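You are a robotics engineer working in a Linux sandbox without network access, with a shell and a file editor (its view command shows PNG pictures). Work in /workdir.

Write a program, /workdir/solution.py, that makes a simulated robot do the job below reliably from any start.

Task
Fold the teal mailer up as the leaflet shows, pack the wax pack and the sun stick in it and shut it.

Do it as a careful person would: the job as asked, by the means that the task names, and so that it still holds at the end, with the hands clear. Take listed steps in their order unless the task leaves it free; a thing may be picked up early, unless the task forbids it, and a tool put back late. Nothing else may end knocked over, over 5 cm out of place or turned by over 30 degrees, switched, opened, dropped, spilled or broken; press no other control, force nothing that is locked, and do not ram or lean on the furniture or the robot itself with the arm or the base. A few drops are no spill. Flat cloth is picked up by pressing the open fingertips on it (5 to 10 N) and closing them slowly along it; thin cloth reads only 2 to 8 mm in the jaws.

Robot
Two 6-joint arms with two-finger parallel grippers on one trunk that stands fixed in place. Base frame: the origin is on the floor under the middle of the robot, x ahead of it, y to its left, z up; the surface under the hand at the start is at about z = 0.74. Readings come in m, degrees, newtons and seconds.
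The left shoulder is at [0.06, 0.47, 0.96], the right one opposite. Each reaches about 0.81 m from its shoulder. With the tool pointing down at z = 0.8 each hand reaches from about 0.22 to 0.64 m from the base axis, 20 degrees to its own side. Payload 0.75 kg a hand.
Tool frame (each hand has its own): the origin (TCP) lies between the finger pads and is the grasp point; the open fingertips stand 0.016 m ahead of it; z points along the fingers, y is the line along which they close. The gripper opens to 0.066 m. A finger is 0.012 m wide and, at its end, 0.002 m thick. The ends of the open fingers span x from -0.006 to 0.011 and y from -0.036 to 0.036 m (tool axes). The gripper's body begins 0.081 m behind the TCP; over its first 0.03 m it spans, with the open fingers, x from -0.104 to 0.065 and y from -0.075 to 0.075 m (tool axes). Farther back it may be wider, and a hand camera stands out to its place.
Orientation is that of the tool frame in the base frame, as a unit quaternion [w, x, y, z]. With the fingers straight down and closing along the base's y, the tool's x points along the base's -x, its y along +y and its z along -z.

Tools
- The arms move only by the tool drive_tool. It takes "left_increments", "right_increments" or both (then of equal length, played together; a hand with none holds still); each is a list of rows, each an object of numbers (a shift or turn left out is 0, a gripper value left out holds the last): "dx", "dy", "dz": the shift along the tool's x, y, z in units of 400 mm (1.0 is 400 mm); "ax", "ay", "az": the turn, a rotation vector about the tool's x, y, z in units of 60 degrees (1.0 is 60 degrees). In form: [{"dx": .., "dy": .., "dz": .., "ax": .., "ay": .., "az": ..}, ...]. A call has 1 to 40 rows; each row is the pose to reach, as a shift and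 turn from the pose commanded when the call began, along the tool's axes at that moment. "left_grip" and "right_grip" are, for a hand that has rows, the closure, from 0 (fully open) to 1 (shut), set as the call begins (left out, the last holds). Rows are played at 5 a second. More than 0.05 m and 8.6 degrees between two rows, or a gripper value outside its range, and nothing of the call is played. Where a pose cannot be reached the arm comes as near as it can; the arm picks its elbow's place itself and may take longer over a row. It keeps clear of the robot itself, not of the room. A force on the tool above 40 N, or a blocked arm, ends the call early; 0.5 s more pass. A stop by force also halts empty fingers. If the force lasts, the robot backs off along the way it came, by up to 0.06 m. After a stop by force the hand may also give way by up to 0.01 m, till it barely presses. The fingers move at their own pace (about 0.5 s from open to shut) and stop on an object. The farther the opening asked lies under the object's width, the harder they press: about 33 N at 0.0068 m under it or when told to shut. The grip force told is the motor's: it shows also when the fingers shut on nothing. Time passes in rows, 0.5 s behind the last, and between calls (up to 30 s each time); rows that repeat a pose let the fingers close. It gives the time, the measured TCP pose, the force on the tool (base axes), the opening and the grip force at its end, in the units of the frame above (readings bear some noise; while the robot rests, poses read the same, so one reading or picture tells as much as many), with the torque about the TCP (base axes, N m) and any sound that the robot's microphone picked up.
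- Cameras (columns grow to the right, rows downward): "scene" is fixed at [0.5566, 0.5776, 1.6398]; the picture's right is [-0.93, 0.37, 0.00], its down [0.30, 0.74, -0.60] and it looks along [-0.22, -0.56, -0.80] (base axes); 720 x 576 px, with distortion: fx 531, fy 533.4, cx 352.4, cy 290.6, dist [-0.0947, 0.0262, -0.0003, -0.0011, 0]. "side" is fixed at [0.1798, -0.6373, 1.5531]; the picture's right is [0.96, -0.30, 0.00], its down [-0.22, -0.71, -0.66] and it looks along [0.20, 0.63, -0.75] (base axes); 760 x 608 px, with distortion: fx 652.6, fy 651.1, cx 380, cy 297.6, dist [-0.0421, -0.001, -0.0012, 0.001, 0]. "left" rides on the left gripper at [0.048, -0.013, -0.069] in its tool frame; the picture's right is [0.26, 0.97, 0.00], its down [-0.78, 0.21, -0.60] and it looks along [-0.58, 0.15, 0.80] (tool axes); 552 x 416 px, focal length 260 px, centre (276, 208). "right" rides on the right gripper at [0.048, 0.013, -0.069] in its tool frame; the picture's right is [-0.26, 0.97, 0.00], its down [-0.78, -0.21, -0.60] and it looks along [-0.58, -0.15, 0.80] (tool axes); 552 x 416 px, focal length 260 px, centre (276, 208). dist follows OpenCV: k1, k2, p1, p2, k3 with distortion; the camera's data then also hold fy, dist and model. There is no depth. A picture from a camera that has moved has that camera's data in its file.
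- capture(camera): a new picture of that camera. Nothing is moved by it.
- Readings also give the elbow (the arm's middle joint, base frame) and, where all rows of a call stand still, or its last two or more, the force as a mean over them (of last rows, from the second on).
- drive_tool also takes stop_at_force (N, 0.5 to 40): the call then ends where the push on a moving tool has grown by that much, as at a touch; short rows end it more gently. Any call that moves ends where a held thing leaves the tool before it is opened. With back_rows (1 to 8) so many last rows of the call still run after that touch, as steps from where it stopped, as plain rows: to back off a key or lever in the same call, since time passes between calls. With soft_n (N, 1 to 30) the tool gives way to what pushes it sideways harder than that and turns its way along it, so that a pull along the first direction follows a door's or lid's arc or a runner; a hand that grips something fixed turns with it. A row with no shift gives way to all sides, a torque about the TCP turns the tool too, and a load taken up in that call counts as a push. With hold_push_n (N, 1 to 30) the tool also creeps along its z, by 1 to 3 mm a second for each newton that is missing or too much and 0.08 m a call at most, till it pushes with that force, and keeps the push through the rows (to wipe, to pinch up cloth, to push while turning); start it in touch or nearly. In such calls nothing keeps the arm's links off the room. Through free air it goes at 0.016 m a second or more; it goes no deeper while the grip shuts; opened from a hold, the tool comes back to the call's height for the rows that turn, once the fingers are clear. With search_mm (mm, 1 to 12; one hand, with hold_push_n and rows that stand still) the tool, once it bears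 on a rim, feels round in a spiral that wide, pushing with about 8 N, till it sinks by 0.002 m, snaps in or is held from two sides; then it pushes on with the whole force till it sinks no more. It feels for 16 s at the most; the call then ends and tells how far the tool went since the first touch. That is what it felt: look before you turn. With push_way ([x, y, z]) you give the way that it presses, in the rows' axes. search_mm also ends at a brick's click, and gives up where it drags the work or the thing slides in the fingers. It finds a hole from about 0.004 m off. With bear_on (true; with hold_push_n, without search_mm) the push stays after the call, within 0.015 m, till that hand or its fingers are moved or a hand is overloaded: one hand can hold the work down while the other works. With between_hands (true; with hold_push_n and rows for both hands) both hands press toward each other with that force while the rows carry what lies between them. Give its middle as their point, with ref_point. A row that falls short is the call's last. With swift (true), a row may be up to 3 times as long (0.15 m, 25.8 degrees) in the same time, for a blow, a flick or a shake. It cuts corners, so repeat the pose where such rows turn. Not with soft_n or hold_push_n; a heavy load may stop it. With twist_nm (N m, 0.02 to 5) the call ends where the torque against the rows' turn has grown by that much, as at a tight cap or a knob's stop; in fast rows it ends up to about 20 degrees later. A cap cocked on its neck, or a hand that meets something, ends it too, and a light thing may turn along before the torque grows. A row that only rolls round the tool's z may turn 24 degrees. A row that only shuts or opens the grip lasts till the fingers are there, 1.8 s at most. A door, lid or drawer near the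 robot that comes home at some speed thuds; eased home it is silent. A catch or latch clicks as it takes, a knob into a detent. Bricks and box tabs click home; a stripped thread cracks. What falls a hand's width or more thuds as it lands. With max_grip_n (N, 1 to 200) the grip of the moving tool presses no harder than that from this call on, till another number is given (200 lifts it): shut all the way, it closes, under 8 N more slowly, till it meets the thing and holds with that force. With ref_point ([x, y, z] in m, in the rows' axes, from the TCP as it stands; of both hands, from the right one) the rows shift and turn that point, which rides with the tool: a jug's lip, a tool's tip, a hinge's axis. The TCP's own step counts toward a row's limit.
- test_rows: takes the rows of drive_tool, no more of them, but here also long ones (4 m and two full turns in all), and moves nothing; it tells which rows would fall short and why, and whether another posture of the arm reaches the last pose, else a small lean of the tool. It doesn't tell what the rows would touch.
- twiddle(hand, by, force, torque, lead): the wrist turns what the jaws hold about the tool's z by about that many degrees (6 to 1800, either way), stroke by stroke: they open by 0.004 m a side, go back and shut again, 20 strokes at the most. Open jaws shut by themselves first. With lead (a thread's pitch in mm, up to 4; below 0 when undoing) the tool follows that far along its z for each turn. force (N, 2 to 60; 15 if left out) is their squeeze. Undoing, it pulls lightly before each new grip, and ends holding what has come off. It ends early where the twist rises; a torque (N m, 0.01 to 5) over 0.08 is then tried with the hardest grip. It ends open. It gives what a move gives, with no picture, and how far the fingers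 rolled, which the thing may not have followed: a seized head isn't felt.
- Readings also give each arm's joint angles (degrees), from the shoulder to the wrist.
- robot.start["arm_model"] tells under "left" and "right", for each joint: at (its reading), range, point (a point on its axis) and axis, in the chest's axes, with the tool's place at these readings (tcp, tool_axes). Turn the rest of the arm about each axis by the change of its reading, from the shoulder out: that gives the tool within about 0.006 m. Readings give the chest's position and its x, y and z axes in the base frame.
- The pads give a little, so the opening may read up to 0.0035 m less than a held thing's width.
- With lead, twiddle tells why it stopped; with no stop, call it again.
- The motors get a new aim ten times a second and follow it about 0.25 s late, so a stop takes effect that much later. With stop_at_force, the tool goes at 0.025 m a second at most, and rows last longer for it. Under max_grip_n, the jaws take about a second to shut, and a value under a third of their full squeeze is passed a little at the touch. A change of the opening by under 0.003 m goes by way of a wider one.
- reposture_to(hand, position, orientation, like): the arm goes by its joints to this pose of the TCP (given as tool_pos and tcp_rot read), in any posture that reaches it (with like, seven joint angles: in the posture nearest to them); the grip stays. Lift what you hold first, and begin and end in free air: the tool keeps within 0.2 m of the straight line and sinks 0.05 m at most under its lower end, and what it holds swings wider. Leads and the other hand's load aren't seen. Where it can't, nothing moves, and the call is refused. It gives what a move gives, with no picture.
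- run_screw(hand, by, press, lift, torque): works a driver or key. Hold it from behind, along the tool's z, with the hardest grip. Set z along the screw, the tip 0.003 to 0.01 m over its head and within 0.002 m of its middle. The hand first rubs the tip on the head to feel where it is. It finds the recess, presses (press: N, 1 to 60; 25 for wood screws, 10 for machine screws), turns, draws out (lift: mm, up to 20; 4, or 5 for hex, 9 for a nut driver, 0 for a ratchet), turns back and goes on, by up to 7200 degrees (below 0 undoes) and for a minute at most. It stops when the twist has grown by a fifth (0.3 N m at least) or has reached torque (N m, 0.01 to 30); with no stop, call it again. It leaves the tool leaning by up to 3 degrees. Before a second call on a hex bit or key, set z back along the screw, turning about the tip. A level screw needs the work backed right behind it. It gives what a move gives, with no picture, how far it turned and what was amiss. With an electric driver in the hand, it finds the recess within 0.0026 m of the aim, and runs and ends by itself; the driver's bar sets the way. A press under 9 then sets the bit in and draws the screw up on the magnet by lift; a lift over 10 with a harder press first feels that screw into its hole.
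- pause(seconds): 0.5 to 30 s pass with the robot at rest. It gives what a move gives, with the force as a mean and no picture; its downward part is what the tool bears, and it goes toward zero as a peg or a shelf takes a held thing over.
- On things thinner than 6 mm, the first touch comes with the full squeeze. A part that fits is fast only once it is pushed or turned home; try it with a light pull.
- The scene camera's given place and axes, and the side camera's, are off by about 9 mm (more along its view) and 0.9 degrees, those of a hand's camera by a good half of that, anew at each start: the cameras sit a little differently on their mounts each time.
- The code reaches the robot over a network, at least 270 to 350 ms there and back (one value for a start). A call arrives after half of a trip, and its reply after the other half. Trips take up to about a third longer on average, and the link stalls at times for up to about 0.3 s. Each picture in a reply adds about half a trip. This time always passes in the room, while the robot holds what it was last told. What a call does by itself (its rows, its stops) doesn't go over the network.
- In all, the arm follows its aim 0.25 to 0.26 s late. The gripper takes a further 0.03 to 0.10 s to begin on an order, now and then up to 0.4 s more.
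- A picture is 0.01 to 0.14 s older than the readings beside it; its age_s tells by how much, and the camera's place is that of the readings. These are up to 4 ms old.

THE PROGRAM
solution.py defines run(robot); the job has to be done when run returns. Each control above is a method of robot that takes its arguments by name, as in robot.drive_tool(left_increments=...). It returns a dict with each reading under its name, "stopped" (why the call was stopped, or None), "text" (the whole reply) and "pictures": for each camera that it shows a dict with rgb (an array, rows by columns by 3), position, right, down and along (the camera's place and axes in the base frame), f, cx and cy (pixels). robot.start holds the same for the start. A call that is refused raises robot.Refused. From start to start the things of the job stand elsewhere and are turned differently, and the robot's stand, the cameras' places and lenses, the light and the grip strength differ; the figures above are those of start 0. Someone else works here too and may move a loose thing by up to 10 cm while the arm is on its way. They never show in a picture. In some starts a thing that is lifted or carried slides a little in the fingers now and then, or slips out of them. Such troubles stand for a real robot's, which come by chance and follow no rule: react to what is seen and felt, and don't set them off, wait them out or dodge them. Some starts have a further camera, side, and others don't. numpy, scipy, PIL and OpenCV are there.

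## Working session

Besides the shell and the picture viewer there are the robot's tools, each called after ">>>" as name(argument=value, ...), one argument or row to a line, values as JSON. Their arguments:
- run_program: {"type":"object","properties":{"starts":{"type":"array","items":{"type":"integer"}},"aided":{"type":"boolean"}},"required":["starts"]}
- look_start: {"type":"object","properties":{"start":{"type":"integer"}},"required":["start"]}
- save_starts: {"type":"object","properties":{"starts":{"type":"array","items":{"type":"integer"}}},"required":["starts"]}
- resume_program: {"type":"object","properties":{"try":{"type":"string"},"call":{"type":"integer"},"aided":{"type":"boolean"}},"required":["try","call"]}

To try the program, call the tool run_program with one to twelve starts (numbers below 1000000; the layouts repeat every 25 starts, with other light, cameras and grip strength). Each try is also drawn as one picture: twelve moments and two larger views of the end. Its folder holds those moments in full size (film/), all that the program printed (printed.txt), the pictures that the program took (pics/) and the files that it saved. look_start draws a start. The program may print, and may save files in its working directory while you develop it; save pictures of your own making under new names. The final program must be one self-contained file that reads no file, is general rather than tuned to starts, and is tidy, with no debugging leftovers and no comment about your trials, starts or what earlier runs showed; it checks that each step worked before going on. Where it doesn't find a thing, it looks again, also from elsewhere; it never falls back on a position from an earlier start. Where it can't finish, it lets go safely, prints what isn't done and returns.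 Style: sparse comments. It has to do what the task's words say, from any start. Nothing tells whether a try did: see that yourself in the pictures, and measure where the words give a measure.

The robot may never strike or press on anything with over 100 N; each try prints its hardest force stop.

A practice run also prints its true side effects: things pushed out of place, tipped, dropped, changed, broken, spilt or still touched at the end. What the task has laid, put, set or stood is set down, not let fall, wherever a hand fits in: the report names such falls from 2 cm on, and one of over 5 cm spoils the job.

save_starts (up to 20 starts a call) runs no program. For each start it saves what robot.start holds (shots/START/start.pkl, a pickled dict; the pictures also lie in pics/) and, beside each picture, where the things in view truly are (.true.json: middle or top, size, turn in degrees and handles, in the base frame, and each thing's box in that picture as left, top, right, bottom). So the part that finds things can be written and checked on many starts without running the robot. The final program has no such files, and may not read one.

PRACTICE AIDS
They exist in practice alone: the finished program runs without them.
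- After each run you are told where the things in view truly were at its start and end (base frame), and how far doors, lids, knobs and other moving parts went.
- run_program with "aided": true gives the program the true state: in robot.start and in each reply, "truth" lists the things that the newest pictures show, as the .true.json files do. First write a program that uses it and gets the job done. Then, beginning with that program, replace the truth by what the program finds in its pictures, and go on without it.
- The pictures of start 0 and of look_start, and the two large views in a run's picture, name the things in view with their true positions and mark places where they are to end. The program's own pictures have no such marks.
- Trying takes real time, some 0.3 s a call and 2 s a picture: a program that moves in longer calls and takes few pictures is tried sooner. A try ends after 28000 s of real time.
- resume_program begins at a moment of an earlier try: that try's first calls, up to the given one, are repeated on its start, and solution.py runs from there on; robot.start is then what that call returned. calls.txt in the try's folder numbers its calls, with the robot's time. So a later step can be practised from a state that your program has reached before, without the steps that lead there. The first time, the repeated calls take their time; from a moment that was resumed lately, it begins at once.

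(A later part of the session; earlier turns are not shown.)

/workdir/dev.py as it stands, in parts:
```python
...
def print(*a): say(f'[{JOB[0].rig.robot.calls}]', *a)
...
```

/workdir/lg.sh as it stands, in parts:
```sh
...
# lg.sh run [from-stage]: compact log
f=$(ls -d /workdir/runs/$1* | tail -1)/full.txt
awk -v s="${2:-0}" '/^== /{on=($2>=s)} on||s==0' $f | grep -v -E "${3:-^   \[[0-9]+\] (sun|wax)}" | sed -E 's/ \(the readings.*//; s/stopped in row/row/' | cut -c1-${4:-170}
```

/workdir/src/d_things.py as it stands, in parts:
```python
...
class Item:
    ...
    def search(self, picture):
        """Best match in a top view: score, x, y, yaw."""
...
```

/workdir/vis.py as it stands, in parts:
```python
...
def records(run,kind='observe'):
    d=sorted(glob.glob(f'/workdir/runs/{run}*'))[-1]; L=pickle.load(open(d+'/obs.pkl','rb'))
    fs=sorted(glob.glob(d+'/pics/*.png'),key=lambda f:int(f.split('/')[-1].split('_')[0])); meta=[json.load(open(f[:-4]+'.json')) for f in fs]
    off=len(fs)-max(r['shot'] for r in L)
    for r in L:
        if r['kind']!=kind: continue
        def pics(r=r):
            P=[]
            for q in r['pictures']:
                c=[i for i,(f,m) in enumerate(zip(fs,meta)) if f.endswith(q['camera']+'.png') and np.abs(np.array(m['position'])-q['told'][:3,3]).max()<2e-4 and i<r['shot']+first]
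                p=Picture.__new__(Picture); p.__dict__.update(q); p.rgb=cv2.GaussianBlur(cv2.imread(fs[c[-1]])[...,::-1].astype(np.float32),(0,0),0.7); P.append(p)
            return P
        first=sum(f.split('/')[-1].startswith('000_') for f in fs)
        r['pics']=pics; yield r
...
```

>>> run_program(
  starts=[0,12,17,31,44,58],
  aided=true,
)

```text
start 0: the program ran to its end; ended at 970 s after 440 calls; force stops 2, the hardest at 40 N; side effects: none; picture: runs/058_start0/film.png
truly, at the start (base frame, m): teal mailer middle [0.407, 0.059, 0.741], turned -134.0 degrees; wax pack middle [0.388, 0.375, 0.75], turned 141.0 degrees; teal mailer inside top [0.41, 0.057, 0.743], turned -134.0 degrees; sun stick middle [0.346, -0.319, 0.749], turned -11.0 degrees; teal mailer right inner wall middle [0.281, -0.074, 0.741], turned to -0.0 degrees (shut 90.0, open 0.0); teal mailer right wall top middle [0.304, -0.049, 0.741], turned to -0.0 degrees (shut 90.0, open 0.0); teal mailer right back ear middle [0.395, -0.069, 0.741], turned to 0.0 degrees (shut 90.0, open 0.0); teal mailer right outer wall middle [0.328, -0.024, 0.741], turned to -0.0 degrees (shut 90.0, open 0.0); teal mailer right lid wing middle [0.457, -0.119, 0.741], turned to 0.0 degrees (shut 90.0, open 0.0); teal mailer right front ear middle [0.28, 0.04, 0.741], turned to -0.0 degrees (shut 90.0, open 0.0); teal mailer back wall middle [0.466, 0.004, 0.741], turned to -0.0 degrees (shut 90.0, open 0.0); teal mailer left front ear middle [0.42, 0.187, 0.741], turned to -0.0 degrees (shut 90.0, open 0.0); teal mailer lid middle [0.523, -0.051, 0.741], turned to -0.0 degrees (shut 90.0, open 0.0); teal mailer front wall middle [0.349, 0.115, 0.741], turned to 0.0 degrees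 (shut 90.0, open 0.0); teal mailer left outer wall middle [0.487, 0.143, 0.741], turned to -0.0 degrees (shut 90.0, open 0.0); teal mailer left wall top middle [0.511, 0.168, 0.741], turned to -0.0 degrees (shut 90.0, open 0.0)
truly, at the end (base frame, m): teal mailer middle [0.411, 0.024, 0.741], turned -87.0 degrees; wax pack middle [0.439, 0.436, 0.75], turned 50.0 degrees; teal mailer inside top [0.415, 0.024, 0.743], turned -87.0 degrees; sun stick middle [0.441, -0.437, 0.749], turned -49.0 degrees; teal mailer left inner wall middle [0.4, 0.208, 0.743], turned to 0.7 degrees (shut 90.0, open 0.0); teal mailer right wall top middle [0.418, -0.097, 0.795], turned to 45.2 degrees (shut 90.0, open 0.0); teal mailer left wall top middle [0.402, 0.174, 0.742], turned to 0.7 degrees (shut 90.0, open 0.0); teal mailer left lid wing middle [0.475, 0.123, 0.849], turned to 0.1 degrees (shut 90.0, open 0.0); teal mailer right inner wall middle [0.416, -0.069, 0.812], turned to 56.1 degrees (shut 90.0, open 0.0); teal mailer left outer wall middle [0.404, 0.139, 0.742], turned to 0.5 degrees (shut 90.0, open 0.0); teal mailer right outer wall middle [0.417, -0.079, 0.767], turned to 52.1 degrees (shut 90.0, open 0.0); teal mailer left front ear middle [0.377, 0.101, 0.773], turned to 93.7 degrees (shut 90.0, open 0.0); teal mailer right lid wing middle [0.483, -0.067, 0.85], turned to 6.7 degrees (shut 90.0, open 0.0); teal mailer left back ear middle [0.44, 0.103, 0.775], turned to 97.0 degrees (shut 90.0, open 0.0); teal mailer right front ear middle [0.386, -0.055, 0.773], turned to 95.5 degrees (shut 90.0, open 0.0); teal mailer right back ear middle [0.449, -0.051, 0.775], turned to 97.6 degrees (shut 90.0, open 0.0)
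truly, parts that move: teal mailer right inner wall turns from 90 (shut) to 0 (open) degrees: -0 at the start, -0 to 111.7 on the way, 56.1 at the end; teal mailer right wall top turns from 90 (shut) to 0 (open) degrees: -0 at the start, -0 to 79.6 on the way, 45.2 at the end; teal mailer right back ear turns from 90 (shut) to 0 (open) degrees: 0 at the start, -8.6 to 169.7 on the way, 97.6 at the end; teal mailer right outer wall turns from 90 (shut) to 0 (open) degrees: -0 at the start, -15.5 to 91.1 on the way, 52.1 at the end; teal mailer right lid wing turns from 90 (shut) to 0 (open) degrees: 0 at the start, -9.6 to 22.4 on the way, 6.7 at the end; teal mailer right front ear turns from 90 (shut) to 0 (open) degrees: -0 at the start, -19.1 to 114.2 on the way, 95.5 at the end; teal mailer back wall turns from 90 (shut) to 0 (open) degrees: -0 at the start, -0 to 91.2 on the way, 78.7 at the end; teal mailer left front ear turns from 90 (shut) to 0 (open) degrees: -0 at the start, -19.9 to 157.9 on the way, 93.7 at the end
   [380] STOP roll_side:1364 stopped in row 7 (right hand): the force on the tool passed its limit at 40 N (the readings are from after the stop); the commanded pose is now the me
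[380] folding the right side: a move was stopped: stopped in row 7 (right hand): the force on the tool passed its limit at 40 N (the readings are from after the stop); the commanded pose is now the measured one
   [428] STOP roll_side:1364 stopped in row 5 (right hand): the force on the tool passed its limit at 40 N (the readings are from after the stop); the commanded pose is now the me
[428] folding the right side: a move was stopped: stopped in row 5 (right hand): the force on the tool passed its limit at 40 N (the readings are from after the stop); the commanded pose is now the measured one
[440] Not done: folding the right side; folding the left side; packing the sun stick; packing the wax pack; folding the wings and the tuck; shutting the lid
calls 440 clock 968.5 F=89 B=78 Lid=1 Tk=2 lo=2 lt=-3 li=3 lfe=94 lbe=98 lw=1 ro=52 rt=45 ri=56 rfe=96 rbe=98 rw=8

start 12: the program ran to its end; ended at 1274 s after 527 calls; force stops 2, the hardest at 40 N; side effects: none; picture: runs/058_start12/film.png
truly, at the start (base frame, m): teal mailer middle [0.444, -0.09, 0.741], turned 57.0 degrees; wax pack middle [0.294, 0.273, 0.75], turned 76.0 degrees; teal mailer inside top [0.44, -0.088, 0.743], turned 57.0 degrees; sun stick middle [0.488, -0.32, 0.749], turned -138.0 degrees; teal mailer left wall top middle [0.362, -0.216, 0.741], turned to -0.0 degrees (shut 90.0, open 0.0); teal mailer left inner wall middle [0.343, -0.244, 0.741], turned to -0.0 degrees (shut 90.0, open 0.0); teal mailer left outer wall middle [0.381, -0.186, 0.741], turned to -0.0 degrees (shut 90.0, open 0.0); teal mailer tuck flap middle [0.248, 0.038, 0.741], turned to -0.0 degrees (shut 90.0, open 0.0); teal mailer left back ear middle [0.322, -0.132, 0.741], turned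 to 0.0 degrees (shut 90.0, open 0.0); teal mailer left front ear middle [0.454, -0.218, 0.741], turned to -0.0 degrees (shut 90.0, open 0.0); teal mailer lid middle [0.31, -0.003, 0.741], turned to -0.0 degrees (shut 90.0, open 0.0); teal mailer right lid wing middle [0.363, 0.076, 0.741], turned to 0.0 degrees (shut 90.0, open 0.0); teal mailer left lid wing middle [0.259, -0.082, 0.741], turned to 0.0 degrees (shut 90.0, open 0.0); teal mailer back wall middle [0.376, -0.046, 0.741], turned to -0.0 degrees (shut 90.0, open 0.0); teal mailer right back ear middle [0.433, 0.038, 0.741], turned to 0.0 degrees (shut 90.0, open 0.0); teal mailer front wall middle [0.511, -0.134, 0.741], turned to 0.0 degrees (shut 90.0, open 0.0)
truly, at the end (base frame, m): teal mailer middle [0.377, 0.008, 0.741], turned -91.0 degrees; wax pack middle [0.432, 0.437, 0.75], turned 50.0 degrees; teal mailer inside top [0.381, 0.008, 0.743], turned -91.0 degrees; sun stick middle [0.44, -0.431, 0.749], turned -49.0 degrees; teal mailer left inner wall middle [0.381, 0.191, 0.743], turned to 0.8 degrees (shut 90.0, open 0.0); teal mailer right wall top middle [0.374, -0.114, 0.795], turned to 46.6 degrees (shut 90.0, open 0.0); teal mailer right inner wall middle [0.375, -0.086, 0.812], turned to 54.6 degrees (shut 90.0, open 0.0); teal mailer left wall top middle [0.381, 0.158, 0.742], turned to 0.8 degrees (shut 90.0, open 0.0); teal mailer right lid wing middle [0.425, -0.088, 0.852], turned to 10.3 degrees (shut 90.0, open 0.0); teal mailer right outer wall middle [0.375, -0.095, 0.767], turned to 52.1 degrees (shut 90.0, open 0.0); teal mailer left outer wall middle [0.38, 0.123, 0.742], turned to 0.4 degrees (shut 90.0, open 0.0); teal mailer left front ear middle [0.348, 0.086,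 0.774], turned to 97.3 degrees (shut 90.0, open 0.0); teal mailer right front ear middle [0.344, -0.069, 0.774], turned to 95.9 degrees (shut 90.0, open 0.0); teal mailer left back ear middle [0.408, 0.084, 0.772], turned to 97.8 degrees (shut 90.0, open 0.0); teal mailer right back ear middle [0.405, -0.068, 0.772], turned to 103.1 degrees (shut 90.0, open 0.0); teal mailer lid middle [0.432, 0.006, 0.852], turned to -0.2 degrees (shut 90.0, open 0.0)
truly, parts that move: teal mailer left wall top turns from 90 (shut) to 0 (open) degrees: -0 at the start, -0 to 2.8 on the way, 0.8 at the end; teal mailer left inner wall turns from 90 (shut) to 0 (open) degrees: -0 at the start, -0 to 1.3 on the way, 0.8 at the end; teal mailer left outer wall turns from 90 (shut) to 0 (open) degrees: -0 at the start, -2.9 to 3.5 on the way, 0.4 at the end; teal mailer tuck flap turns from 90 (shut) to 0 (open) degrees: -0 at the start, -0 to 0.5 on the way, 0.3 at the end; teal mailer left back ear turns from 90 (shut) to 0 (open) degrees: 0 at the start, -34.9 to 164.7 on the way, 97.8 at the end; teal mailer left front ear turns from 90 (shut) to 0 (open) degrees: -0 at the start, -8.9 to 167.7 on the way, 97.3 at the end; teal mailer lid turns from 90 (shut) to 0 (open) degrees: -0 at the start, -0.8 to 8 on the way, -0.2 at the end; teal mailer right lid wing turns from 90 (shut) to 0 (open) degrees: 0 at the start, 0 to 22.7 on the way, 10.3 at the end
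[141] raising the back wall: the right back ear stayed flat
   [417] STOP lift_side:1339 stopped in row 4 (right hand): the force on the tool passed its limit at 40 N (the readings are from after the stop); the commanded pose is now the me
[417] folding the right side: a move was stopped: stopped in row 4 (right hand): the force on the tool passed its limit at 40 N (the readings are from after the stop); the commanded pose is now the measured one
   [515] STOP roll_side:1364 stopped in row 5 (right hand): the force on the tool passed its limit at 40 N (the readings are from after the stop); the commanded pose is now the me
[515] folding the right side: a move was stopped: stopped in row 5 (right hand): the force on the tool passed its limit at 40 N (the readings are from after the stop); the commanded pose is now the measured one
[527] Not done: folding the right side; folding the left side; packing the sun stick; packing the wax pack; folding the wings and the tuck; shutting the lid
calls 527 clock 1271.2 F=83 B=88 Lid=0 Tk=0 lo=0 lt=0 li=3 lfe=100 lbe=98 lw=0 ro=52 rt=45 ri=55 rfe=96 rbe=103 rw=10

start 17: the program ran to its end; ended at 974 s after 447 calls; force stops 1, the hardest at 40 N; side effects: guest mailer flap is still touched; picture: runs/058_start17/film.png
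truly, at the start (base frame, m): teal mailer middle [0.505, -0.022, 0.741], turned 98.0 degrees; wax pack middle [0.457, 0.368, 0.75], turned 24.0 degrees; teal mailer inside top [0.501, -0.023, 0.743], turned 98.0 degrees; sun stick middle [0.339, -0.35, 0.749], turned -66.0 degrees; teal mailer right inner wall middle [0.481, 0.16, 0.741], turned to -0.0 degrees (shut 90.0, open 0.0); teal mailer right wall top middle [0.485, 0.126, 0.741], turned to -0.0 degrees (shut 90.0, open 0.0); teal mailer right back ear middle [0.413, 0.068, 0.741], turned to 0.0 degrees (shut 90.0, open 0.0); teal mailer right lid wing middle [0.335, 0.051, 0.741], turned to 0.0 degrees (shut 90.0, open 0.0); teal mailer right outer wall middle [0.49, 0.092, 0.741], turned to -0.0 degrees (shut 90.0, open 0.0); teal mailer left lid wing middle [0.36, -0.137, 0.741], turned to 0.0 degrees (shut 90.0, open 0.0); teal mailer tuck flap middle [0.272, -0.053, 0.741], turned to -0.0 degrees (shut 90.0, open 0.0); teal mailer right front ear middle [0.57, 0.089, 0.741], turned to -0.0 degrees (shut 90.0, open 0.0); teal mailer lid middle [0.347, -0.043, 0.741], turned to -0.0 degrees (shut 90.0, open 0.0); teal mailer left back ear middle [0.44, -0.133, 0.741], turned to 0.0 degrees (shut 90.0, open 0.0); teal mailer back wall middle [0.425, -0.033, 0.741], turned to -0.0 degrees (shut 90.0, open 0.0); teal mailer left outer wall middle [0.52, -0.136, 0.741], turned to -0.0 degrees (shut 90.0, open 0.0)
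truly, at the end (base frame, m): teal mailer middle [0.399, -0.396, 0.784], turned 114.0 degrees; wax pack middle [0.436, 0.436, 0.75], turned 50.0 degrees; teal mailer inside top [0.396, -0.397, 0.781], turned 114.0 degrees; sun stick middle [0.44, -0.434, 0.749], turned -54.0 degrees; teal mailer left lid wing middle [0.322, -0.534, 0.783], turned to 0.6 degrees (shut 90.0, open 0.0); teal mailer left inner wall middle [0.473, -0.564, 0.785], turned to 0.5 degrees (shut 90.0, open 0.0); teal mailer right front ear middle [0.355, -0.328, 0.822], turned to 89.4 degrees (shut 90.0, open 0.0); teal mailer left wall top middle [0.46, -0.533, 0.785], turned to 0.5 degrees (shut 90.0, open 0.0); teal mailer right outer wall middle [0.34, -0.331, 0.799], turned to 89.6 degrees (shut 90.0, open 0.0); teal mailer right inner wall middle [0.341, -0.338, 0.8], turned to 98.8 degrees (shut 90.0, open 0.0); teal mailer left outer wall middle [0.445, -0.501, 0.785], turned to -0.1 degrees (shut 90.0, open 0.0); teal mailer left front ear middle [0.419, -0.473, 0.823], turned to 93.8 degrees (shut 90.0, open 0.0); teal mailer right wall top middle [0.316, -0.345, 0.815], turned to 80.4 degrees (shut 90.0, open 0.0); teal mailer left back ear middle [0.388, -0.483, 0.772], turned to 102.4 degrees (shut 90.0, open 0.0); teal mailer right back ear middle [0.326, -0.341, 0.772], turned to 89.6 degrees (shut 90.0, open 0.0); teal mailer tuck flap middle [0.219, -0.475, 0.811], turned to 0.4 degrees (shut 90.0, open 0.0)
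truly, parts that move: teal mailer right inner wall turns from 90 (shut) to 0 (open) degrees: -0 at the start, -0 to 110.8 on the way, 98.8 at the end; teal mailer right wall top turns from 90 (shut) to 0 (open) degrees: -0 at the start, -0 to 83.9 on the way, 80.4 at the end; teal mailer right back ear turns from 90 (shut) to 0 (open) degrees: 0 at the start, -28.4 to 169.6 on the way, 89.6 at the end; teal mailer right lid wing turns from 90 (shut) to 0 (open) degrees: 0 at the start, -1.2 to 3 on the way, -1 at the end; teal mailer right outer wall turns from 90 (shut) to 0 (open) degrees: -0 at the start, -0.2 to 90.7 on the way, 89.6 at the end; teal mailer left lid wing turns from 90 (shut) to 0 (open) degrees: 0 at the start, 0 to 2.1 on the way, 0.6 at the end; teal mailer tuck flap turns from 90 (shut) to 0 (open) degrees: -0 at the start, -0 to 0.4 on the way, 0.4 at the end; teal mailer right front ear turns from 90 (shut) to 0 (open) degrees: -0 at the start, -20.4 to 159.8 on the way, 89.4 at the end
[61] making room for the wax pack: the wax pack is no longer there
   [400] STOP latch_side:1381 stopped in row 5 (right hand): the force on the tool passed its limit at 40 N (the readings are from after the stop); the commanded pose is now the me
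[400] folding the right side: a move was stopped: stopped in row 5 (right hand): the force on the tool passed its limit at 40 N (the readings are from after the stop); the commanded pose is now the measured one
[420] folding the right side: the left hand cannot reach [ 0.2 -0.4  0.9]
[435] folding the right side: the left hand cannot reach [ 0.2 -0.4  0.9]
[447] Not done: folding the right side; folding the left side; packing the sun stick; packing the wax pack; folding the wings and the tuck; shutting the lid
calls 447 clock 972.2 F=12 B=63 Lid=86 Tk=0 lo=120 lt=0 li=-0 lfe=97 lbe=103 lw=1 ro=90 rt=82 ri=99 rfe=89 rbe=89 rw=66

start 31: the program ran to its end; ended at 1655 s after 737 calls; force stops 0; side effects: none; picture: runs/058_start31/film.png
truly, at the start (base frame, m): teal mailer middle [0.37, 0.003, 0.741], turned -113.0 degrees; wax pack middle [0.418, 0.376, 0.75], turned -17.0 degrees; teal mailer inside top [0.373, 0.001, 0.743], turned -113.0 degrees; sun stick middle [0.482, -0.311, 0.749], turned -20.0 degrees; teal mailer left front ear middle [0.336, 0.127, 0.741], turned to -0.0 degrees (shut 90.0, open 0.0); teal mailer right wall top middle [0.312, -0.135, 0.741], turned to -0.0 degrees (shut 90.0, open 0.0); teal mailer right outer wall middle [0.325, -0.103, 0.741], turned to -0.0 degrees (shut 90.0, open 0.0); teal mailer right front ear middle [0.258, -0.06, 0.741], turned to -0.0 degrees (shut 90.0, open 0.0); teal mailer right inner wall middle [0.298, -0.167, 0.741], turned to -0.0 degrees (shut 90.0, open 0.0); teal mailer left outer wall middle [0.414, 0.109, 0.741], turned to -0.0 degrees (shut 90.0, open 0.0); teal mailer left wall top middle [0.428, 0.141, 0.741], turned to -0.0 degrees (shut 90.0, open 0.0); teal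 mailer front wall middle [0.296, 0.034, 0.741], turned to 0.0 degrees (shut 90.0, open 0.0); teal mailer left inner wall middle [0.441, 0.172, 0.741], turned to -0.0 degrees (shut 90.0, open 0.0); teal mailer right back ear middle [0.403, -0.121, 0.741], turned to 0.0 degrees (shut 90.0, open 0.0); teal mailer left back ear middle [0.482, 0.065, 0.741], turned to 0.0 degrees (shut 90.0, open 0.0); teal mailer back wall middle [0.444, -0.029, 0.741], turned to -0.0 degrees (shut 90.0, open 0.0)
truly, at the end (base frame, m): teal mailer middle [0.428, -0.039, 0.741], turned -77.0 degrees; teal mailer left wall top middle [0.41, 0.039, 0.805], turned to 82.5 degrees (shut 90.0, open 0.0); teal mailer right wall top middle [0.446, -0.117, 0.805], turned to 82.8 degrees (shut 90.0, open 0.0); teal mailer left outer wall middle [0.409, 0.042, 0.773], turned to 89.6 degrees (shut 90.0, open 0.0); teal mailer left inner wall middle [0.41, 0.035, 0.775], turned to 96.8 degrees (shut 90.0, open 0.0); teal mailer right outer wall middle [0.446, -0.12, 0.773], turned to 89.6 degrees (shut 90.0, open 0.0); teal mailer right inner wall middle [0.445, -0.114, 0.775], turned to 96.5 degrees (shut 90.0, open 0.0); teal mailer lid middle [0.428, -0.039, 0.802], turned to 91.5 degrees (shut 90.0, open 0.0); teal mailer front wall middle [0.379, -0.05, 0.773], turned to 89.1 degrees (shut 90.0, open 0.0); teal mailer tuck flap middle [0.382, -0.05, 0.772], turned to 88.1 degrees (shut 90.0, open 0.0); teal mailer back wall middle [0.475, -0.028, 0.773], turned to 91.2 degrees (shut 90.0, open 0.0)
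truly, parts that move: teal mailer left front ear turns from 90 (shut) to 0 (open) degrees: -0 at the start, -17.2 to 163.7 on the way, 89.9 at the end; teal mailer right wall top turns from 90 (shut) to 0 (open) degrees: -0 at the start, -0 to 99.2 on the way, 82.8 at the end; teal mailer right outer wall turns from 90 (shut) to 0 (open) degrees: -0 at the start, -0.2 to 90.7 on the way, 89.6 at the end; teal mailer right front ear turns from 90 (shut) to 0 (open) degrees: -0 at the start, -17.1 to 170.5 on the way, 89.9 at the end; teal mailer right inner wall turns from 90 (shut) to 0 (open) degrees: -0 at the start, -0 to 110.5 on the way, 96.5 at the end; teal mailer left outer wall turns from 90 (shut) to 0 (open) degrees: -0 at the start, -1 to 90.7 on the way, 89.6 at the end; teal mailer left wall top turns from 90 (shut) to 0 (open) degrees: -0 at the start, -0.3 to 99.5 on the way, 82.5 at the end; teal mailer front wall turns from 90 (shut) to 0 (open) degrees: 0 at the start, 0 to 144.2 on the way, 89.1 at the end
[126] raising the back wall: the left back ear stayed flat
[175] raising the back wall: the back wall stayed flat
[737] The mailer is folded, packed and shut.
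calls 737 clock 1652.3 F=92 B=90 Lid=92 Tk=88 lo=90 lt=82 li=97 lfe=90 lbe=90 lw=94 ro=90 rt=82 ri=97 rfe=90 rbe=90 rw=90

start 44: the program ran to its end; ended at 1427 s after 653 calls; force stops 0; side effects: none; picture: runs/058_start44/film.png
truly, at the start (base frame, m): teal mailer middle [0.412, -0.06, 0.741], turned 102.0 degrees; wax pack middle [0.317, 0.288, 0.75], turned 150.0 degrees; teal mailer inside top [0.408, -0.061, 0.743], turned 102.0 degrees; sun stick middle [0.355, -0.314, 0.749], turned -104.0 degrees; teal mailer left wall top middle [0.444, -0.206, 0.741], turned to -0.0 degrees (shut 90.0, open 0.0); teal mailer left inner wall middle [0.451, -0.239, 0.741], turned to -0.0 degrees (shut 90.0, open 0.0); teal mailer left outer wall middle [0.436, -0.172, 0.741], turned to -0.0 degrees (shut 90.0, open 0.0); teal mailer left back ear middle [0.356, -0.176, 0.741], turned to 0.0 degrees (shut 90.0, open 0.0); teal mailer left front ear middle [0.511, -0.142, 0.741], turned to -0.0 degrees (shut 90.0, open 0.0); teal mailer left lid wing middle [0.277, -0.187, 0.741], turned to 0.0 degrees (shut 90.0, open 0.0); teal mailer back wall middle [0.333, -0.077, 0.741], turned to -0.0 degrees (shut 90.0, open 0.0); teal mailer right inner wall middle [0.372, 0.12, 0.741], turned to -0.0 degrees (shut 90.0, open 0.0); teal mailer front wall middle [0.49, -0.043, 0.741], turned to 0.0 degrees (shut 90.0, open 0.0); teal mailer right wall top middle [0.379, 0.086, 0.741], turned to -0.0 degrees (shut 90.0, open 0.0); teal mailer lid middle [0.256, -0.094, 0.741], turned to -0.0 degrees (shut 90.0, open 0.0); teal mailer right outer wall middle [0.387, 0.052, 0.741], turned to -0.0 degrees (shut 90.0, open 0.0)
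truly, at the end (base frame, m): teal mailer left wall top middle [0.396, 0.058, 0.805], turned to 86.6 degrees (shut 90.0, open 0.0); teal mailer right wall top middle [0.411, -0.102, 0.804], turned to 95.0 degrees (shut 90.0, open 0.0); teal mailer left outer wall middle [0.395, 0.061, 0.773], turned to 89.6 degrees (shut 90.0, open 0.0); teal mailer left inner wall middle [0.396, 0.054, 0.774], turned to 92.7 degrees (shut 90.0, open 0.0); teal mailer right outer wall middle [0.411, -0.105, 0.773], turned to 89.6 degrees (shut 90.0, open 0.0); teal mailer right inner wall middle [0.41, -0.098, 0.773], turned to 84.4 degrees (shut 90.0, open 0.0); teal mailer lid middle [0.403, -0.022, 0.802], turned to 91.4 degrees (shut 90.0, open 0.0); teal mailer front wall middle [0.354, -0.027, 0.773], turned to 88.8 degrees (shut 90.0, open 0.0); teal mailer tuck flap middle [0.357, -0.026, 0.772], turned to 88.2 degrees (shut 90.0, open 0.0); teal mailer back wall middle [0.451, -0.018, 0.773], turned to 91.2 degrees (shut 90.0, open 0.0)
truly, parts that move: teal mailer left wall top turns from 90 (shut) to 0 (open) degrees: -0 at the start, -0 to 98.8 on the way, 86.6 at the end; teal mailer left inner wall turns from 90 (shut) to 0 (open) degrees: -0 at the start, -0 to 110.1 on the way, 92.7 at the end; teal mailer left outer wall turns from 90 (shut) to 0 (open) degrees: -0 at the start, -1.1 to 90.7 on the way, 89.6 at the end; teal mailer left back ear turns from 90 (shut) to 0 (open) degrees: 0 at the start, -38.4 to 172 on the way, 89.9 at the end; teal mailer left front ear turns from 90 (shut) to 0 (open) degrees: -0 at the start, -17.2 to 165.1 on the way, 89.9 at the end; teal mailer left lid wing turns from 90 (shut) to 0 (open) degrees: 0 at the start, 0 to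 172 on the way, 91.5 at the end; teal mailer back wall turns from 90 (shut) to 0 (open) degrees: -0 at the start, -0 to 92.9 on the way, 91.2 at the end; teal mailer right inner wall turns from 90 (shut) to 0 (open) degrees: -0 at the start, -0 to 109.8 on the way, 84.4 at the end
[118] raising the back wall: the left back ear stayed flat
[653] The mailer is folded, packed and shut.
calls 653 clock 1425.5 F=89 B=91 Lid=91 Tk=88 lo=90 lt=87 li=93 lfe=90 lbe=90 lw=91 ro=90 rt=95 ri=84 rfe=90 rbe=90 rw=89

start 58: the program ran to its end; ended at 1613 s after 779 calls; force stops 1, the hardest at 40 N; side effects: none; picture: runs/058_start58/film.png
truly, at the start (base frame, m): teal mailer middle [0.435, -0.075, 0.741], turned 27.0 degrees; wax pack middle [0.614, 0.245, 0.75], turned -149.0 degrees; teal mailer inside top [0.433, -0.072, 0.743], turned 27.0 degrees; sun stick middle [0.434, -0.28, 0.749], turned 159.0 degrees; teal mailer left front ear middle [0.38, -0.192, 0.741], turned to -0.0 degrees (shut 90.0, open 0.0); teal mailer left outer wall middle [0.332, -0.127, 0.741], turned to -0.0 degrees (shut 90.0, open 0.0); teal mailer left wall top middle [0.301, -0.143, 0.741], turned to -0.0 degrees (shut 90.0, open 0.0); teal mailer left inner wall middle [0.271, -0.159, 0.741], turned to -0.0 degrees (shut 90.0, open 0.0); teal mailer front wall middle [0.471, -0.147, 0.741], turned to 0.0 degrees (shut 90.0, open 0.0); teal mailer left back ear middle [0.309, -0.051, 0.741], turned to 0.0 degrees (shut 90.0, open 0.0); teal mailer back wall middle [0.398, -0.003, 0.741], turned to -0.0 degrees (shut 90.0, open 0.0); teal mailer right front ear middle [0.561, -0.1, 0.741], turned to -0.0 degrees (shut 90.0, open 0.0); teal mailer left lid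 wing middle [0.278, 0.023, 0.741], turned to 0.0 degrees (shut 90.0, open 0.0); teal mailer right outer wall middle [0.537, -0.023, 0.741], turned to -0.0 degrees (shut 90.0, open 0.0); teal mailer lid middle [0.362, 0.067, 0.741], turned to -0.0 degrees (shut 90.0, open 0.0); teal mailer right back ear middle [0.489, 0.041, 0.741], turned to 0.0 degrees (shut 90.0, open 0.0)
truly, at the end (base frame, m): teal mailer middle [0.299, 0.009, 0.741], turned -113.0 degrees; wax pack middle [0.32, 0.024, 0.753], turned 157.0 degrees; teal mailer inside top [0.303, 0.008, 0.743], turned -113.0 degrees; sun stick middle [0.292, -0.032, 0.752], turned 156.0 degrees; teal mailer right lid wing middle [0.299, -0.093, 0.838], turned to 14.0 degrees (shut 90.0, open 0.0); teal mailer right back ear middle [0.303, -0.08, 0.777], turned to 89.8 degrees (shut 90.0, open 0.0); teal mailer left lid wing middle [0.376, 0.079, 0.839], turned to 8.4 degrees (shut 90.0, open 0.0); teal mailer right wall top middle [0.267, -0.064, 0.805], turned to 79.7 degrees (shut 90.0, open 0.0); teal mailer left wall top middle [0.331, 0.083, 0.805], turned to 79.7 degrees (shut 90.0, open 0.0); teal mailer right outer wall middle [0.266, -0.067, 0.773], turned to 89.6 degrees (shut 90.0, open 0.0); teal mailer right inner wall middle [0.268, -0.061, 0.775], turned to 99.6 degrees (shut 90.0, open 0.0); teal mailer left outer wall middle [0.332, 0.086, 0.773], turned to 89.6 degrees (shut 90.0, open 0.0); teal mailer left back ear middle [0.367, 0.067, 0.777], turned to 89.9 degrees (shut 90.0, open 0.0); teal mailer right front ear middle [0.242, -0.053, 0.771], turned to 89.4 degrees (shut 90.0, open 0.0); teal mailer lid middle [0.34, -0.009, 0.841], turned to 52.1 degrees (shut 90.0, open 0.0);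 teal mailer back wall middle [0.354, -0.014, 0.771], turned to 69.9 degrees (shut 90.0, open 0.0)
truly, parts that move: teal mailer left front ear turns from 90 (shut) to 0 (open) degrees: -0 at the start, -14.2 to 159.6 on the way, 89.4 at the end; teal mailer left outer wall turns from 90 (shut) to 0 (open) degrees: -0 at the start, -3.3 to 90.8 on the way, 89.6 at the end; teal mailer left wall top turns from 90 (shut) to 0 (open) degrees: -0 at the start, -0.3 to 87.3 on the way, 79.7 at the end; teal mailer left inner wall turns from 90 (shut) to 0 (open) degrees: -0 at the start, -0 to 110.5 on the way, 99.5 at the end; teal mailer front wall turns from 90 (shut) to 0 (open) degrees: 0 at the start, -0.1 to 142.5 on the way, 90.9 at the end; teal mailer left back ear turns from 90 (shut) to 0 (open) degrees: 0 at the start, -36.4 to 172 on the way, 89.9 at the end; teal mailer back wall turns from 90 (shut) to 0 (open) degrees: -0 at the start, -0.1 to 92.9 on the way, 69.9 at the end; teal mailer right front ear turns from 90 (shut) to 0 (open) degrees: -0 at the start, -12.3 to 159.4 on the way, 89.4 at the end
   [148] STOP prise_up:1149 stopped in row 9 (left hand): the force on the tool passed its limit at 40 N (the readings are from after the stop); the commanded pose is now the mea
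[148] raising the back wall: a move was stopped: stopped in row 9 (left hand): the force on the tool passed its limit at 40 N (the readings are from after the stop); the commanded pose is now the measured one
[182] raising the back wall: the left back ear stayed flat
[653] folding the wings and the tuck: the right hand fell short
[719] folding the wings and the tuck: the right hand fell short
[770] folding the wings and the tuck: the right hand fell short
[779] Not done: folding the wings and the tuck; shutting the lid
calls 779 clock 1610.9 F=59 B=70 Lid=52 Tk=1 lo=90 lt=80 li=99 lfe=89 lbe=90 lw=7 ro=90 rt=80 ri=99 rfe=89 rbe=89 rw=14
```

```bash
cd /workdir && cat > lg.py <<'E'
#!/usr/bin/env python3
"""lg.py run from to: compact log"""
import sys,glob,re
for run in sys.argv[1].split(','):
    d=sorted(glob.glob(f'/workdir/runs/{run}'))or sorted(glob.glob(f'/workdir/runs/{run}*')); d=d[-1]; a,b=(int(sys.argv[2]),int(sys.argv[3])) if len(sys.argv)>3 else (0,99)
    on=a==0; out=[]; last=None
    for l in open(d+'/full.txt'):
        l=re.sub(r' +',' ',l.strip())
        if l.startswith('== '):
            i=int(l.split()[1]); on=a<=i<=b
            if on: out.append('\n='+l.split()[1])
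            continue
        if not on or l.startswith('ck ') or l.startswith('calls'): continue
        if re.match(r'\[\d+\] (sun|wax)',l) and '-i' not in sys.argv: continue
        l=re.sub(r'\(the readings.*|; the commanded.*','',l); l=re.sub(r':\d{3,4}','',l)
        if 'a move was stopped' in l: continue
        l=l.replace('the force on the tool passed its limit at','').replace('stopped in ','')
        m=re.match(r'(.*?) ?\| ([-\d]+) ([-\d]+) ([-\d]+)(?:/(\d+))? ?(?:\|\| err (\S+) (\S+) (\S+) ?(.*))?$',l)
        if m:
            p=tuple(map(int,m.groups()[1:4])); l=m[1]
            if last is None or max(abs(x-y) for x,y in zip(p,last))>2: l+=' @%d,%d,%d'%p; last=p
            if m[5] and int(m[5])>2: l+=' tilt'+m[5]
            if m[6] and (max(abs(float(m[6])),abs(float(m[7])))>3.5 or abs(float(m[8]))>1.5): l+=f' E{m[6]},{m[7]},{m[8]}'
            if m[9]:
                big=[x for x in m[9].split() if int(re.search(r'\d+$',x)[0])>(14 if re.match(r'[lr][fb]e',x) else 7)]
                if big: l+=' !'+','.join(big)
        out.append(('\n ' if ' tip ' in l else '')+l)
    print(d.split('/')[-1],' '.join(out))
E
chmod +x lg.py; ./lg.py 058_start0,058_start12 3 7; ./lg.py 058_start17 1 7; ./lg.py 058_start58 3 12; ./lg.py 058_start31,058_start44 3 12
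```

```text
058_start0 
=3 [83] stroke @354,15,-5 [90] raise_wall [104] lift_wall rbe=6 [118] lift_wall B=22 rbe=11 !ri+9 [133] raise_wall B=81 rbe=-1 rw=-4 @345,16,-8 
=4 [146] stroke B=76 @402,6,0 [153] raise_wall [166] lift_wall lfe=18 ri=3 [181] lift_wall F=22 [202] raise_wall F=86 lfe=-2 rfe=-8 
=5 [209] fold_ears [224] fold_ears B=62 lbe=98 [236] fold_ears F=74 lfe=94 
=6 [244] fold_ears [259] fold_ears rbe=102 !lfe-16 [273] fold_ears rfe=96 
=7 [282] fold_side [293] clamp_front F=89 rt=-4 @387,3,-1 [304] push_back_upright B=73 @392,6,2 [322] fold_side ro=43 rt=5 [341] fold_side li=3 ro=90 rt=72 ri=107 rfe=89 rbe=89 !ri-9,rt+13 [353] fold_side B=69 @391,4,-1 !rt+20,ri-11 [364] clamp_front !ri-11,rt+21 [375] push_back_upright rw=8 @394,9,2 !ri-12,rt+22 [380] STOP roll_side row 7 (right hand):  40 N  [392] attempt @405,17,2 !rt+24,ri-15 [400] fold_side rfe=94 !rt+25,ri-16 [412] clamp_front ro=52 rt=88 ri=65 rfe=89 rbe=86 @399,16,1 !ri+25 [423] push_back_upright B=81 rt=60 [428] STOP roll_side row 5 (right hand):  40 N  [440] attempt B=78 rt=45 ri=56 rfe=96 rbe=98 @411,24,3 [440] Not done: folding the right side; folding the left side; packing the sun stick; packing the wax pack; folding the wings and the tuck; shutting the lid
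058_start12 
=3 [97] stroke @391,-59,68 E-3.9,-2.4,0.2 [108] stroke @359,-12,11 E0.7,-4.3,-0.6 [119] stroke @364,-2,3 E1.5,-3.9,-0.6 [126] raise_wall E1.0,-4.4,-0.6 [141] lift_wall rbe=6 E1.0,-4.9,-0.6 [141] raising the back wall: the right back ear stayed flat [153] attempt E1.1,-4.9,-0.6 [160] raise_wall E1.1,-5.2,-0.6 [175] lift_wall rbe=23 E0.7,-5.1,-0.6 [190] lift_wall B=20 Tk=8 lw=4 E2.0,-4.2,-0.8 [205] raise_wall B=16 Tk=0 lw=0 rbe=38 E2.0,-4.7,0.2 [212] raise_wall E0.9,-4.2,0.2 [227] raise_wall B=84 lbe=-17 rbe=-5 rw=6 E2.1,-4.4,-0.1 
=4 [240] stroke @391,1,-5 E1.6,-3.7,0.2 [251] stroke @401,4,-4 [258] raise_wall E0.8,-3.8,0.3 [272] lift_wall lfe=24 E1.5,-4.8,0.2 [286] lift_wall F=23 E1.7,-4.1,-0.1 [307] raise_wall F=84 lfe=0 @405,2,-3 E1.5,-4.3,-0.1 
=5 [314] fold_ears E0.8,-4.6,-0.0 [329] fold_ears B=68 lfe=13 lbe=98 E2.1,-4.3,-0.1 [343] fold_ears F=72 lfe=100 E1.3,-4.0,-0.0 
=6 [351] fold_ears E1.3,-3.6,-0.1 [365] fold_ears li=3 rbe=103 E1.8,-4.6,-0.0 [377] fold_ears rfe=96 E1.2,-4.2,-0.1 
=7 [386] fold_side E1.1,-4.5,-0.0 [398] clamp_front F=90 B=72 @384,2,-3 E1.9,-4.4,-0.6 [409] push_back_upright B=90 rw=12 E1.4,-5.1,-0.3 [417] STOP lift_side row 4 (right hand):  40 N  [429] attempt F=83 rt=3 E0.9,-4.3,-0.1 [436] fold_side E0.9,-4.4,-0.0 [445] clamp_front F=88 rw=9 E1.2,-4.6,0.2 [459] fold_side B=78 ro=43 @381,4,-3 E1.6,-4.1,0.2 [478] fold_side ro=52 rt=45 ri=66 rfe=89 rbe=87 E1.0,-5.1,-0.3 !ri+26,rbe+19,rt+8 [490] fold_side F=83 @378,1,-3 E1.0,-3.7,0.1 !ri+27,rbe+19 [499] clamp_front F=88 @373,1,-3 E0.8,-3.9,0.1 !ri+27,rbe+19 [510] push_back_upright B=88 rw=14 E1.1,-3.8,0.3 !ri+27,rbe+19 [515] STOP roll_side row 5 (right hand):  40 N  [527] attempt F=83 ri=55 rfe=96 rbe=103 rw=10 @377,8,-1 E2.0,-3.7,-0.4 !ri+40 [527] Not done: folding the right side; folding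 the left side; packing the sun stick; packing the wax pack; folding the wings and the tuck; shutting the lid
058_start17 
=1 [55] park @505,-22,-172 
=2 [61] making room for the wax pack: the wax pack is no longer there [73] attempt [88] park 
=3 [101] stroke @419,44,-121 [112] stroke @399,67,-56 [123] stroke @349,12,-4 [130] raise_wall [143] lift_wall lbe=8 [158] lift_wall B=23 lbe=12 [173] raise_wall B=86 lbe=-12 rbe=-14 
=4 [186] stroke @394,6,-7 [197] stroke @399,5,-9 [208] stroke @408,4,-2 [215] raise_wall [230] lift_wall lfe=7 [244] lift_wall F=22 lfe=12 [265] raise_wall F=88 lfe=-4 rfe=-9 
=5 [272] fold_ears [287] fold_ears B=68 lbe=103 !F-12 [301] fold_ears F=75 lfe=97 
=6 [309] fold_ears [324] fold_ears rbe=101 [338] fold_ears rfe=95 
=7 [347] fold_side F=72 [358] clamp_front F=90 @392,2,-3 [369] push_back_upright B=80 @399,7,2 [386] fold_side ro=43 rt=5 ri=6 [398] HEARD latch_side click [400] STOP latch_side row 5 (right hand):  40 N  [412] attempt lt=14 lw=-13 ro=90 rt=82 ri=99 rfe=89 rbe=89 @375,-145,-1 E34.0,38.5,-53.0 !ro-43,ri-78,rfe-18,rt-77,F-36,B-18,rw+35,Lid+8,lo+75 [420] fold_side Tk=24 lt=0 lw=87 rfe=108 @399,-396,-156 E31.8,-0.0,-158.5 !F-111,ri-82,ro-104,rt-80,rbe-84,lfe-84,B+13,Lid+13,rw+57,lo+94,lt+19 [420] folding the right side: the left hand cannot reach [ 0.2 -0.4 0.9] [429] attempt B=114 Tk=0 lw=1 rfe=89 rw=57 E25.9,3.6,-160.0 !lw+86,lt+19,ro-91,lo+117,ri-98,lfe-88,rt-96,Lid+81,F-95,rfe+18,rbe-91 [435] fold_side F=12 Lid=86 E34.2,5.1,-163.6 !lw+86,lt+19,rfe+33,lo+118,ro-76,lfe-87,ri-98,rt-96,rbe-98 [435] folding the right side: the left hand cannot reach [ 0.2 -0.4 0.9] [447] attempt B=63 rw=66 E42.6,9.8,-164.1 !lw+86,rfe+33,lt+19,ro-69,ri-96,lo+120,lfe-88,rt-95,rbe-98 [447] Not done: folding the right side; folding the left side; packing the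 sun stick; packing the wax pack; folding the wings and the tuck; shutting the lid
058_start58 
=3 [89] stroke @410,-65,47 [100] stroke @402,-46,30 [111] stroke @389,-34,21 [122] stroke @368,-16,8 [133] stroke @360,-10,3 [140] raise_wall [148] STOP prise_up row 9 (left hand):  40 N  [160] attempt [167] raise_wall [182] lift_wall lbe=5 [182] raising the back wall: the left back ear stayed flat [194] attempt [201] raise_wall [216] lift_wall lbe=18 [231] lift_wall B=22 ri=4 [246] raise_wall B=83 Lid=8 lbe=-15 ri=0 rbe=-18 
=4 [259] stroke @366,-6,1 [270] stroke @394,-5,-3 [281] stroke @397,-3,-4 [288] raise_wall [303] lift_wall lfe=20 [316] lift_wall F=20 ri=4 [336] raise_wall F=85 lfe=-3 ri=0 @401,-6,-5 
=5 [343] fold_ears [354] fold_ears B=70 lbe=103 ri=5 !F-18,rbe+18 [367] fold_ears F=72 lfe=95 ri=0 
=6 [375] fold_ears [390] fold_ears li=5 rbe=103 [403] fold_ears li=1 rfe=95 
=7 [412] fold_side [420] clamp_front F=88 rt=-4 @387,-7,-5 [431] push_back_upright B=91 li=6 [450] fold_side B=70 ro=40 rt=5 ri=7 rw=26 @397,6,-1 !lt-9 [458] HEARD latch_side click [465] fold_side li=9 ro=90 rt=80 ri=99 rfe=89 rbe=89 @397,3,-2 !lt-9 
=8 [478] fold_side li=1 @387,-5,-5 !li+8,lt-8 [489] clamp_front lt=-7 @384,-4,-4 !li+8 [500] push_back_upright lw=7 @386,-7,-6 !li+8 [517] fold_side lo=42 lt=4 li=8 [525] HEARD latch_side click [532] fold_side lo=90 lt=80 li=99 lfe=89 lbe=90 [544] push_back_upright F=91 @384,-4,-3 
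=9 [552] pack !lo-8 
=10 [580] pack 
=11 [610] fold_flaps [650] fold_flaps B=92 Lid=42 Tk=42 rw=7 @367,-10,-15 !rw+128,Lid-37 [653] folding the wings and the tuck: the right hand fell short [662] attempt F=86 B=70 Tk=1 !rw+125,Lid-21,Tk+36,B+12 [669] fold_flaps F=91 !rw+130,Tk+31 [716] fold_flaps @331,-2,-28 !rw+101,Tk+48 [719] folding the wings and the tuck: the right hand fell short [731] attempt !rw+115,Tk+48 [737] fold_flaps !rw+107,Lid-9,Tk+49 [766] fold_flaps F=59 Lid=52 rw=14 @299,9,-23 !rw+88 [770] folding the wings and the tuck: the right hand fell short [779] attempt !rw+112 [779] Not done: folding the wings and the tuck; shutting the lid
058_start31 
=3 [107] stroke @369,0,-3 [114] raise_wall [126] lift_wall lbe=5 E-0.9,4.2,0.3 [126] raising the back wall: the left back ear stayed flat [138] attempt E-1.3,4.0,0.3 [145] raise_wall E-1.6,4.2,0.2 [160] lift_wall lbe=8 [175] lift_wall B=20 lbe=12 !F+16,B-10 [175] raising the back wall: the back wall stayed flat [187] attempt E-1.3,3.6,0.5 [194] raise_wall E-1.9,4.2,0.4 [209] raise_wall B=85 Lid=4 lbe=-15 rbe=-15 @366,0,-2 
=4 [222] stroke @409,1,-1 E-1.2,3.9,-0.0 [229] raise_wall E-1.7,3.6,-0.1 [243] lift_wall lfe=8 [256] lift_wall F=21 lfe=12 [277] raise_wall F=87 lfe=-2 rfe=-6 @412,-1,-1 
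=5 [284] fold_ears [299] fold_ears B=68 lbe=103 !F-12 [313] fold_ears F=72 lfe=97 
=6 [321] fold_ears Tk=3 E-1.2,4.1,0.4 [336] fold_ears lfe=94 rbe=101 E-1.2,4.6,0.5 [350] fold_ears rfe=101 
=7 [359] fold_side E-1.6,3.7,0.5 [371] clamp_front F=91 B=72 @396,0,-1 [382] push_back_upright B=90 Tk=-0 @399,0,0 E-1.2,3.6,0.5 [402] fold_side ro=42 rt=5 ri=7 E-0.1,5.0,0.3 [410] HEARD latch_side click [417] fold_side ro=90 rt=82 ri=97 rfe=90 rbe=90 E-0.0,3.8,0.8 
=8 [430] fold_side F=88 E-1.0,4.3,0.4 [441] clamp_front E-0.6,4.1,0.4 [461] fold_side lo=44 lt=5 li=7 lbe=108 E-0.3,4.5,0.1 [469] HEARD latch_side click [476] fold_side lo=90 lt=82 li=97 lfe=90 lbe=90 @401,-3,-1 E0.5,4.0,0.7 
=9 [484] pack [492] seek [500] seek 
=10 [531] pack 
=11 [562] fold_flaps F=92 E-0.8,3.7,0.7 [610] fold_flaps Lid=0 Tk=66 lw=104 rw=80 @407,-10,1 E-0.2,3.7,0.3 !rw+27 [637] fold_flaps lw=92 @419,-12,9 [645] fold_flaps [674] fold_flaps lw=104 rw=83 @427,-40,13 !rw+30 [705] fold_flaps lw=94 rw=90 
=12 [714] shut_lid [737] shut_lid Lid=92 Tk=88 !ro-9 [737] The mailer is folded, packed and shut.
058_start44 
=3 [85] stroke @403,40,-87 [96] stroke @365,6,-7 E1.1,3.9,0.5 [103] raise_wall E0.9,3.8,0.5 [118] lift_wall lbe=5 E1.7,4.0,0.5 [118] raising the back wall: the left back ear stayed flat [130] attempt E1.0,3.9,0.6 [137] raise_wall E0.8,4.2,0.5 [152] lift_wall lbe=29 E2.0,3.7,0.6 [167] lift_wall B=22 E2.0,4.1,0.5 [182] raise_wall B=86 lbe=-10 rbe=-19 
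=4 [195] stroke @380,4,-11 [206] stroke @409,1,-3 E1.7,3.8,0.6 [213] raise_wall E1.2,4.0,0.6 [228] lift_wall lfe=11 E1.6,4.1,0.5 [242] lift_wall F=22 [263] raise_wall F=87 B=83 lfe=-2 rfe=-6 @413,0,-3 E1.5,4.1,0.4 
=5 [270] fold_ears [285] fold_ears B=71 lbe=103 !F-13 [298] fold_ears F=73 lfe=98 E1.5,3.8,0.3 
=6 [306] fold_ears E1.2,4.5,0.3 [321] fold_ears rbe=101 E1.5,3.6,0.4 [336] fold_ears B=67 rfe=95 E0.9,3.6,0.3 
=7 [345] fold_side [356] clamp_front F=90 B=72 @399,2,-2 E1.3,3.7,-0.1 [367] push_back_upright B=91 @402,5,-1 [382] fold_side ro=41 ri=12 [390] HEARD latch_side click [397] fold_side ro=90 rt=88 ri=91 rfe=90 rbe=90 E2.5,3.8,0.8 
=8 [410] fold_side F=84 E1.2,3.8,0.5 [421] clamp_front F=89 @394,4,-1 E1.7,3.6,0.3 [438] fold_side lo=42 li=10 [446] HEARD latch_side click [453] fold_side lo=90 lt=87 li=93 lfe=90 lbe=90 E1.4,3.8,0.6 
=9 [461] pack 
=10 [489] pack 
=11 [522] fold_flaps E2.4,3.6,-0.2 [564] fold_flaps Tk=67 lw=104 rw=80 @400,2,0 E2.8,3.6,0.5 [579] fold_flaps lw=90 E2.5,3.9,0.4 [586] fold_flaps E2.5,3.9,0.4 [613] fold_flaps lw=104 rw=83 @405,-22,5 [628] fold_flaps lw=91 E3.0,3.8,0.6 !rw+16 
=12 [636] shut_lid [643] STOP shut_lid row 5 (left hand): the held thing left the tool [653] shut_lid Lid=91 Tk=88 rt=95 ri=84 rw=89 !rt-13,ri+14,F+10 [653] The mailer is folded, packed and shut.
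```

```bash
cd /workdir && cat src/[a-z]_*.py | sed -n '1149p;1339p;1364p;1381p' | cut -c1-140; sed -n 394,412p runs/058_start17/calls.txt | tr '\n' ';'; ./lg.py 058_start17 2 2 -i; ls runs/058_start17/film runs/058_start17 | head -30
```

```text
    hand.go(spot(length + 5, 0.5), spot(length + 5, 0, 0, 6), spot(length, 0, 12, 6), speed=15, hold=1)
    hand.go(spot(219, 2.5), spot(198, 2.5), speed=50)
    hand.go(pressing(90, 90, 35, 24), spot(55, 34, (0, -2)), speed=30)
    hand.go(hand.at((6, 80, 85), ROLLING), hand.at((-30, 190, 120), ROLLING))
394 856.1 s drive_tool;395 858.1 s drive_tool;396 860.2 s drive_tool;397 862.2 s drive_tool;398 864.5 s drive_tool;399 866.1 s drive_tool;400 867.9 s drive_tool;401 868.9 s drive_tool;402 870.5 s drive_tool;403 873.3 s drive_tool;404 875.4 s drive_tool;405 876.4 s drive_tool;406 878.7 s drive_tool;407 882.0 s drive_tool;408 883.9 s drive_tool;409 884.2 s capture;410 884.6 s capture;411 885.1 s capture;412 885.6 s capture;058_start17 
=2 [55] wax pack 0.90 460 368 -156 || err 2.1 -1.5 -0.2 z=0.75 tilt=0 box: -4 -395 -164 [59] wax pack 0.76 459 368 -156 || err 1.4 -0.6 0.0 z=0.75 tilt=0 box: -4 -395 -164 [61] wax pack 0.26 NOT FOUND [61] making room for the wax pack: the wax pack is no longer there [73] attempt @505,-22,-172 [73] sun stick 0.95 440 -436 -50 || err 1.7 0.5 -1.0 z=0.749 tilt=0 box: 120 400 123 [73] wax pack 0.67 449 286 18 || err 0.2 -1.1 1.0 z=0.75 tilt=0 box: 16 -315 -171 [73] wax pack 0.67 449 286 18 || err 0.2 -1.1 1.0 z=0.75 tilt=0 box: 16 -315 -171 [76] wax pack 0.76 449 287 18 || err 0.8 -0.8 1.0 z=0.75 tilt=0 box: 16 -315 -171 [78] wax pack 0.73 449 286 -162 || err 0.7 -1.2 0.8 z=0.75 tilt=0 box: 16 -315 -171 [88] park [88] wax pack 0.94 437 435 -131 || err -0.4 -1.0 -0.8 z=0.75 tilt=0 box: 8 -464 -138
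runs/058_start17:
calls.txt
ck_0.pkl
ck_1.pkl
ck_2.pkl
ck_3.pkl
ck_4.pkl
ck_5.pkl
ck_6.pkl
ck_7.pkl
ck_lift_sider.pkl
ck_roll_sider.pkl
film
film.png
full.txt
obs.pkl
pics
printed.txt
solution.py

runs/058_start17/film:
00_0s.png
01_53s.png
02_130s.png
03_190s.png
04_317s.png
05_450s.png
06_545s.png
07_627s.png
08_722s.png
```

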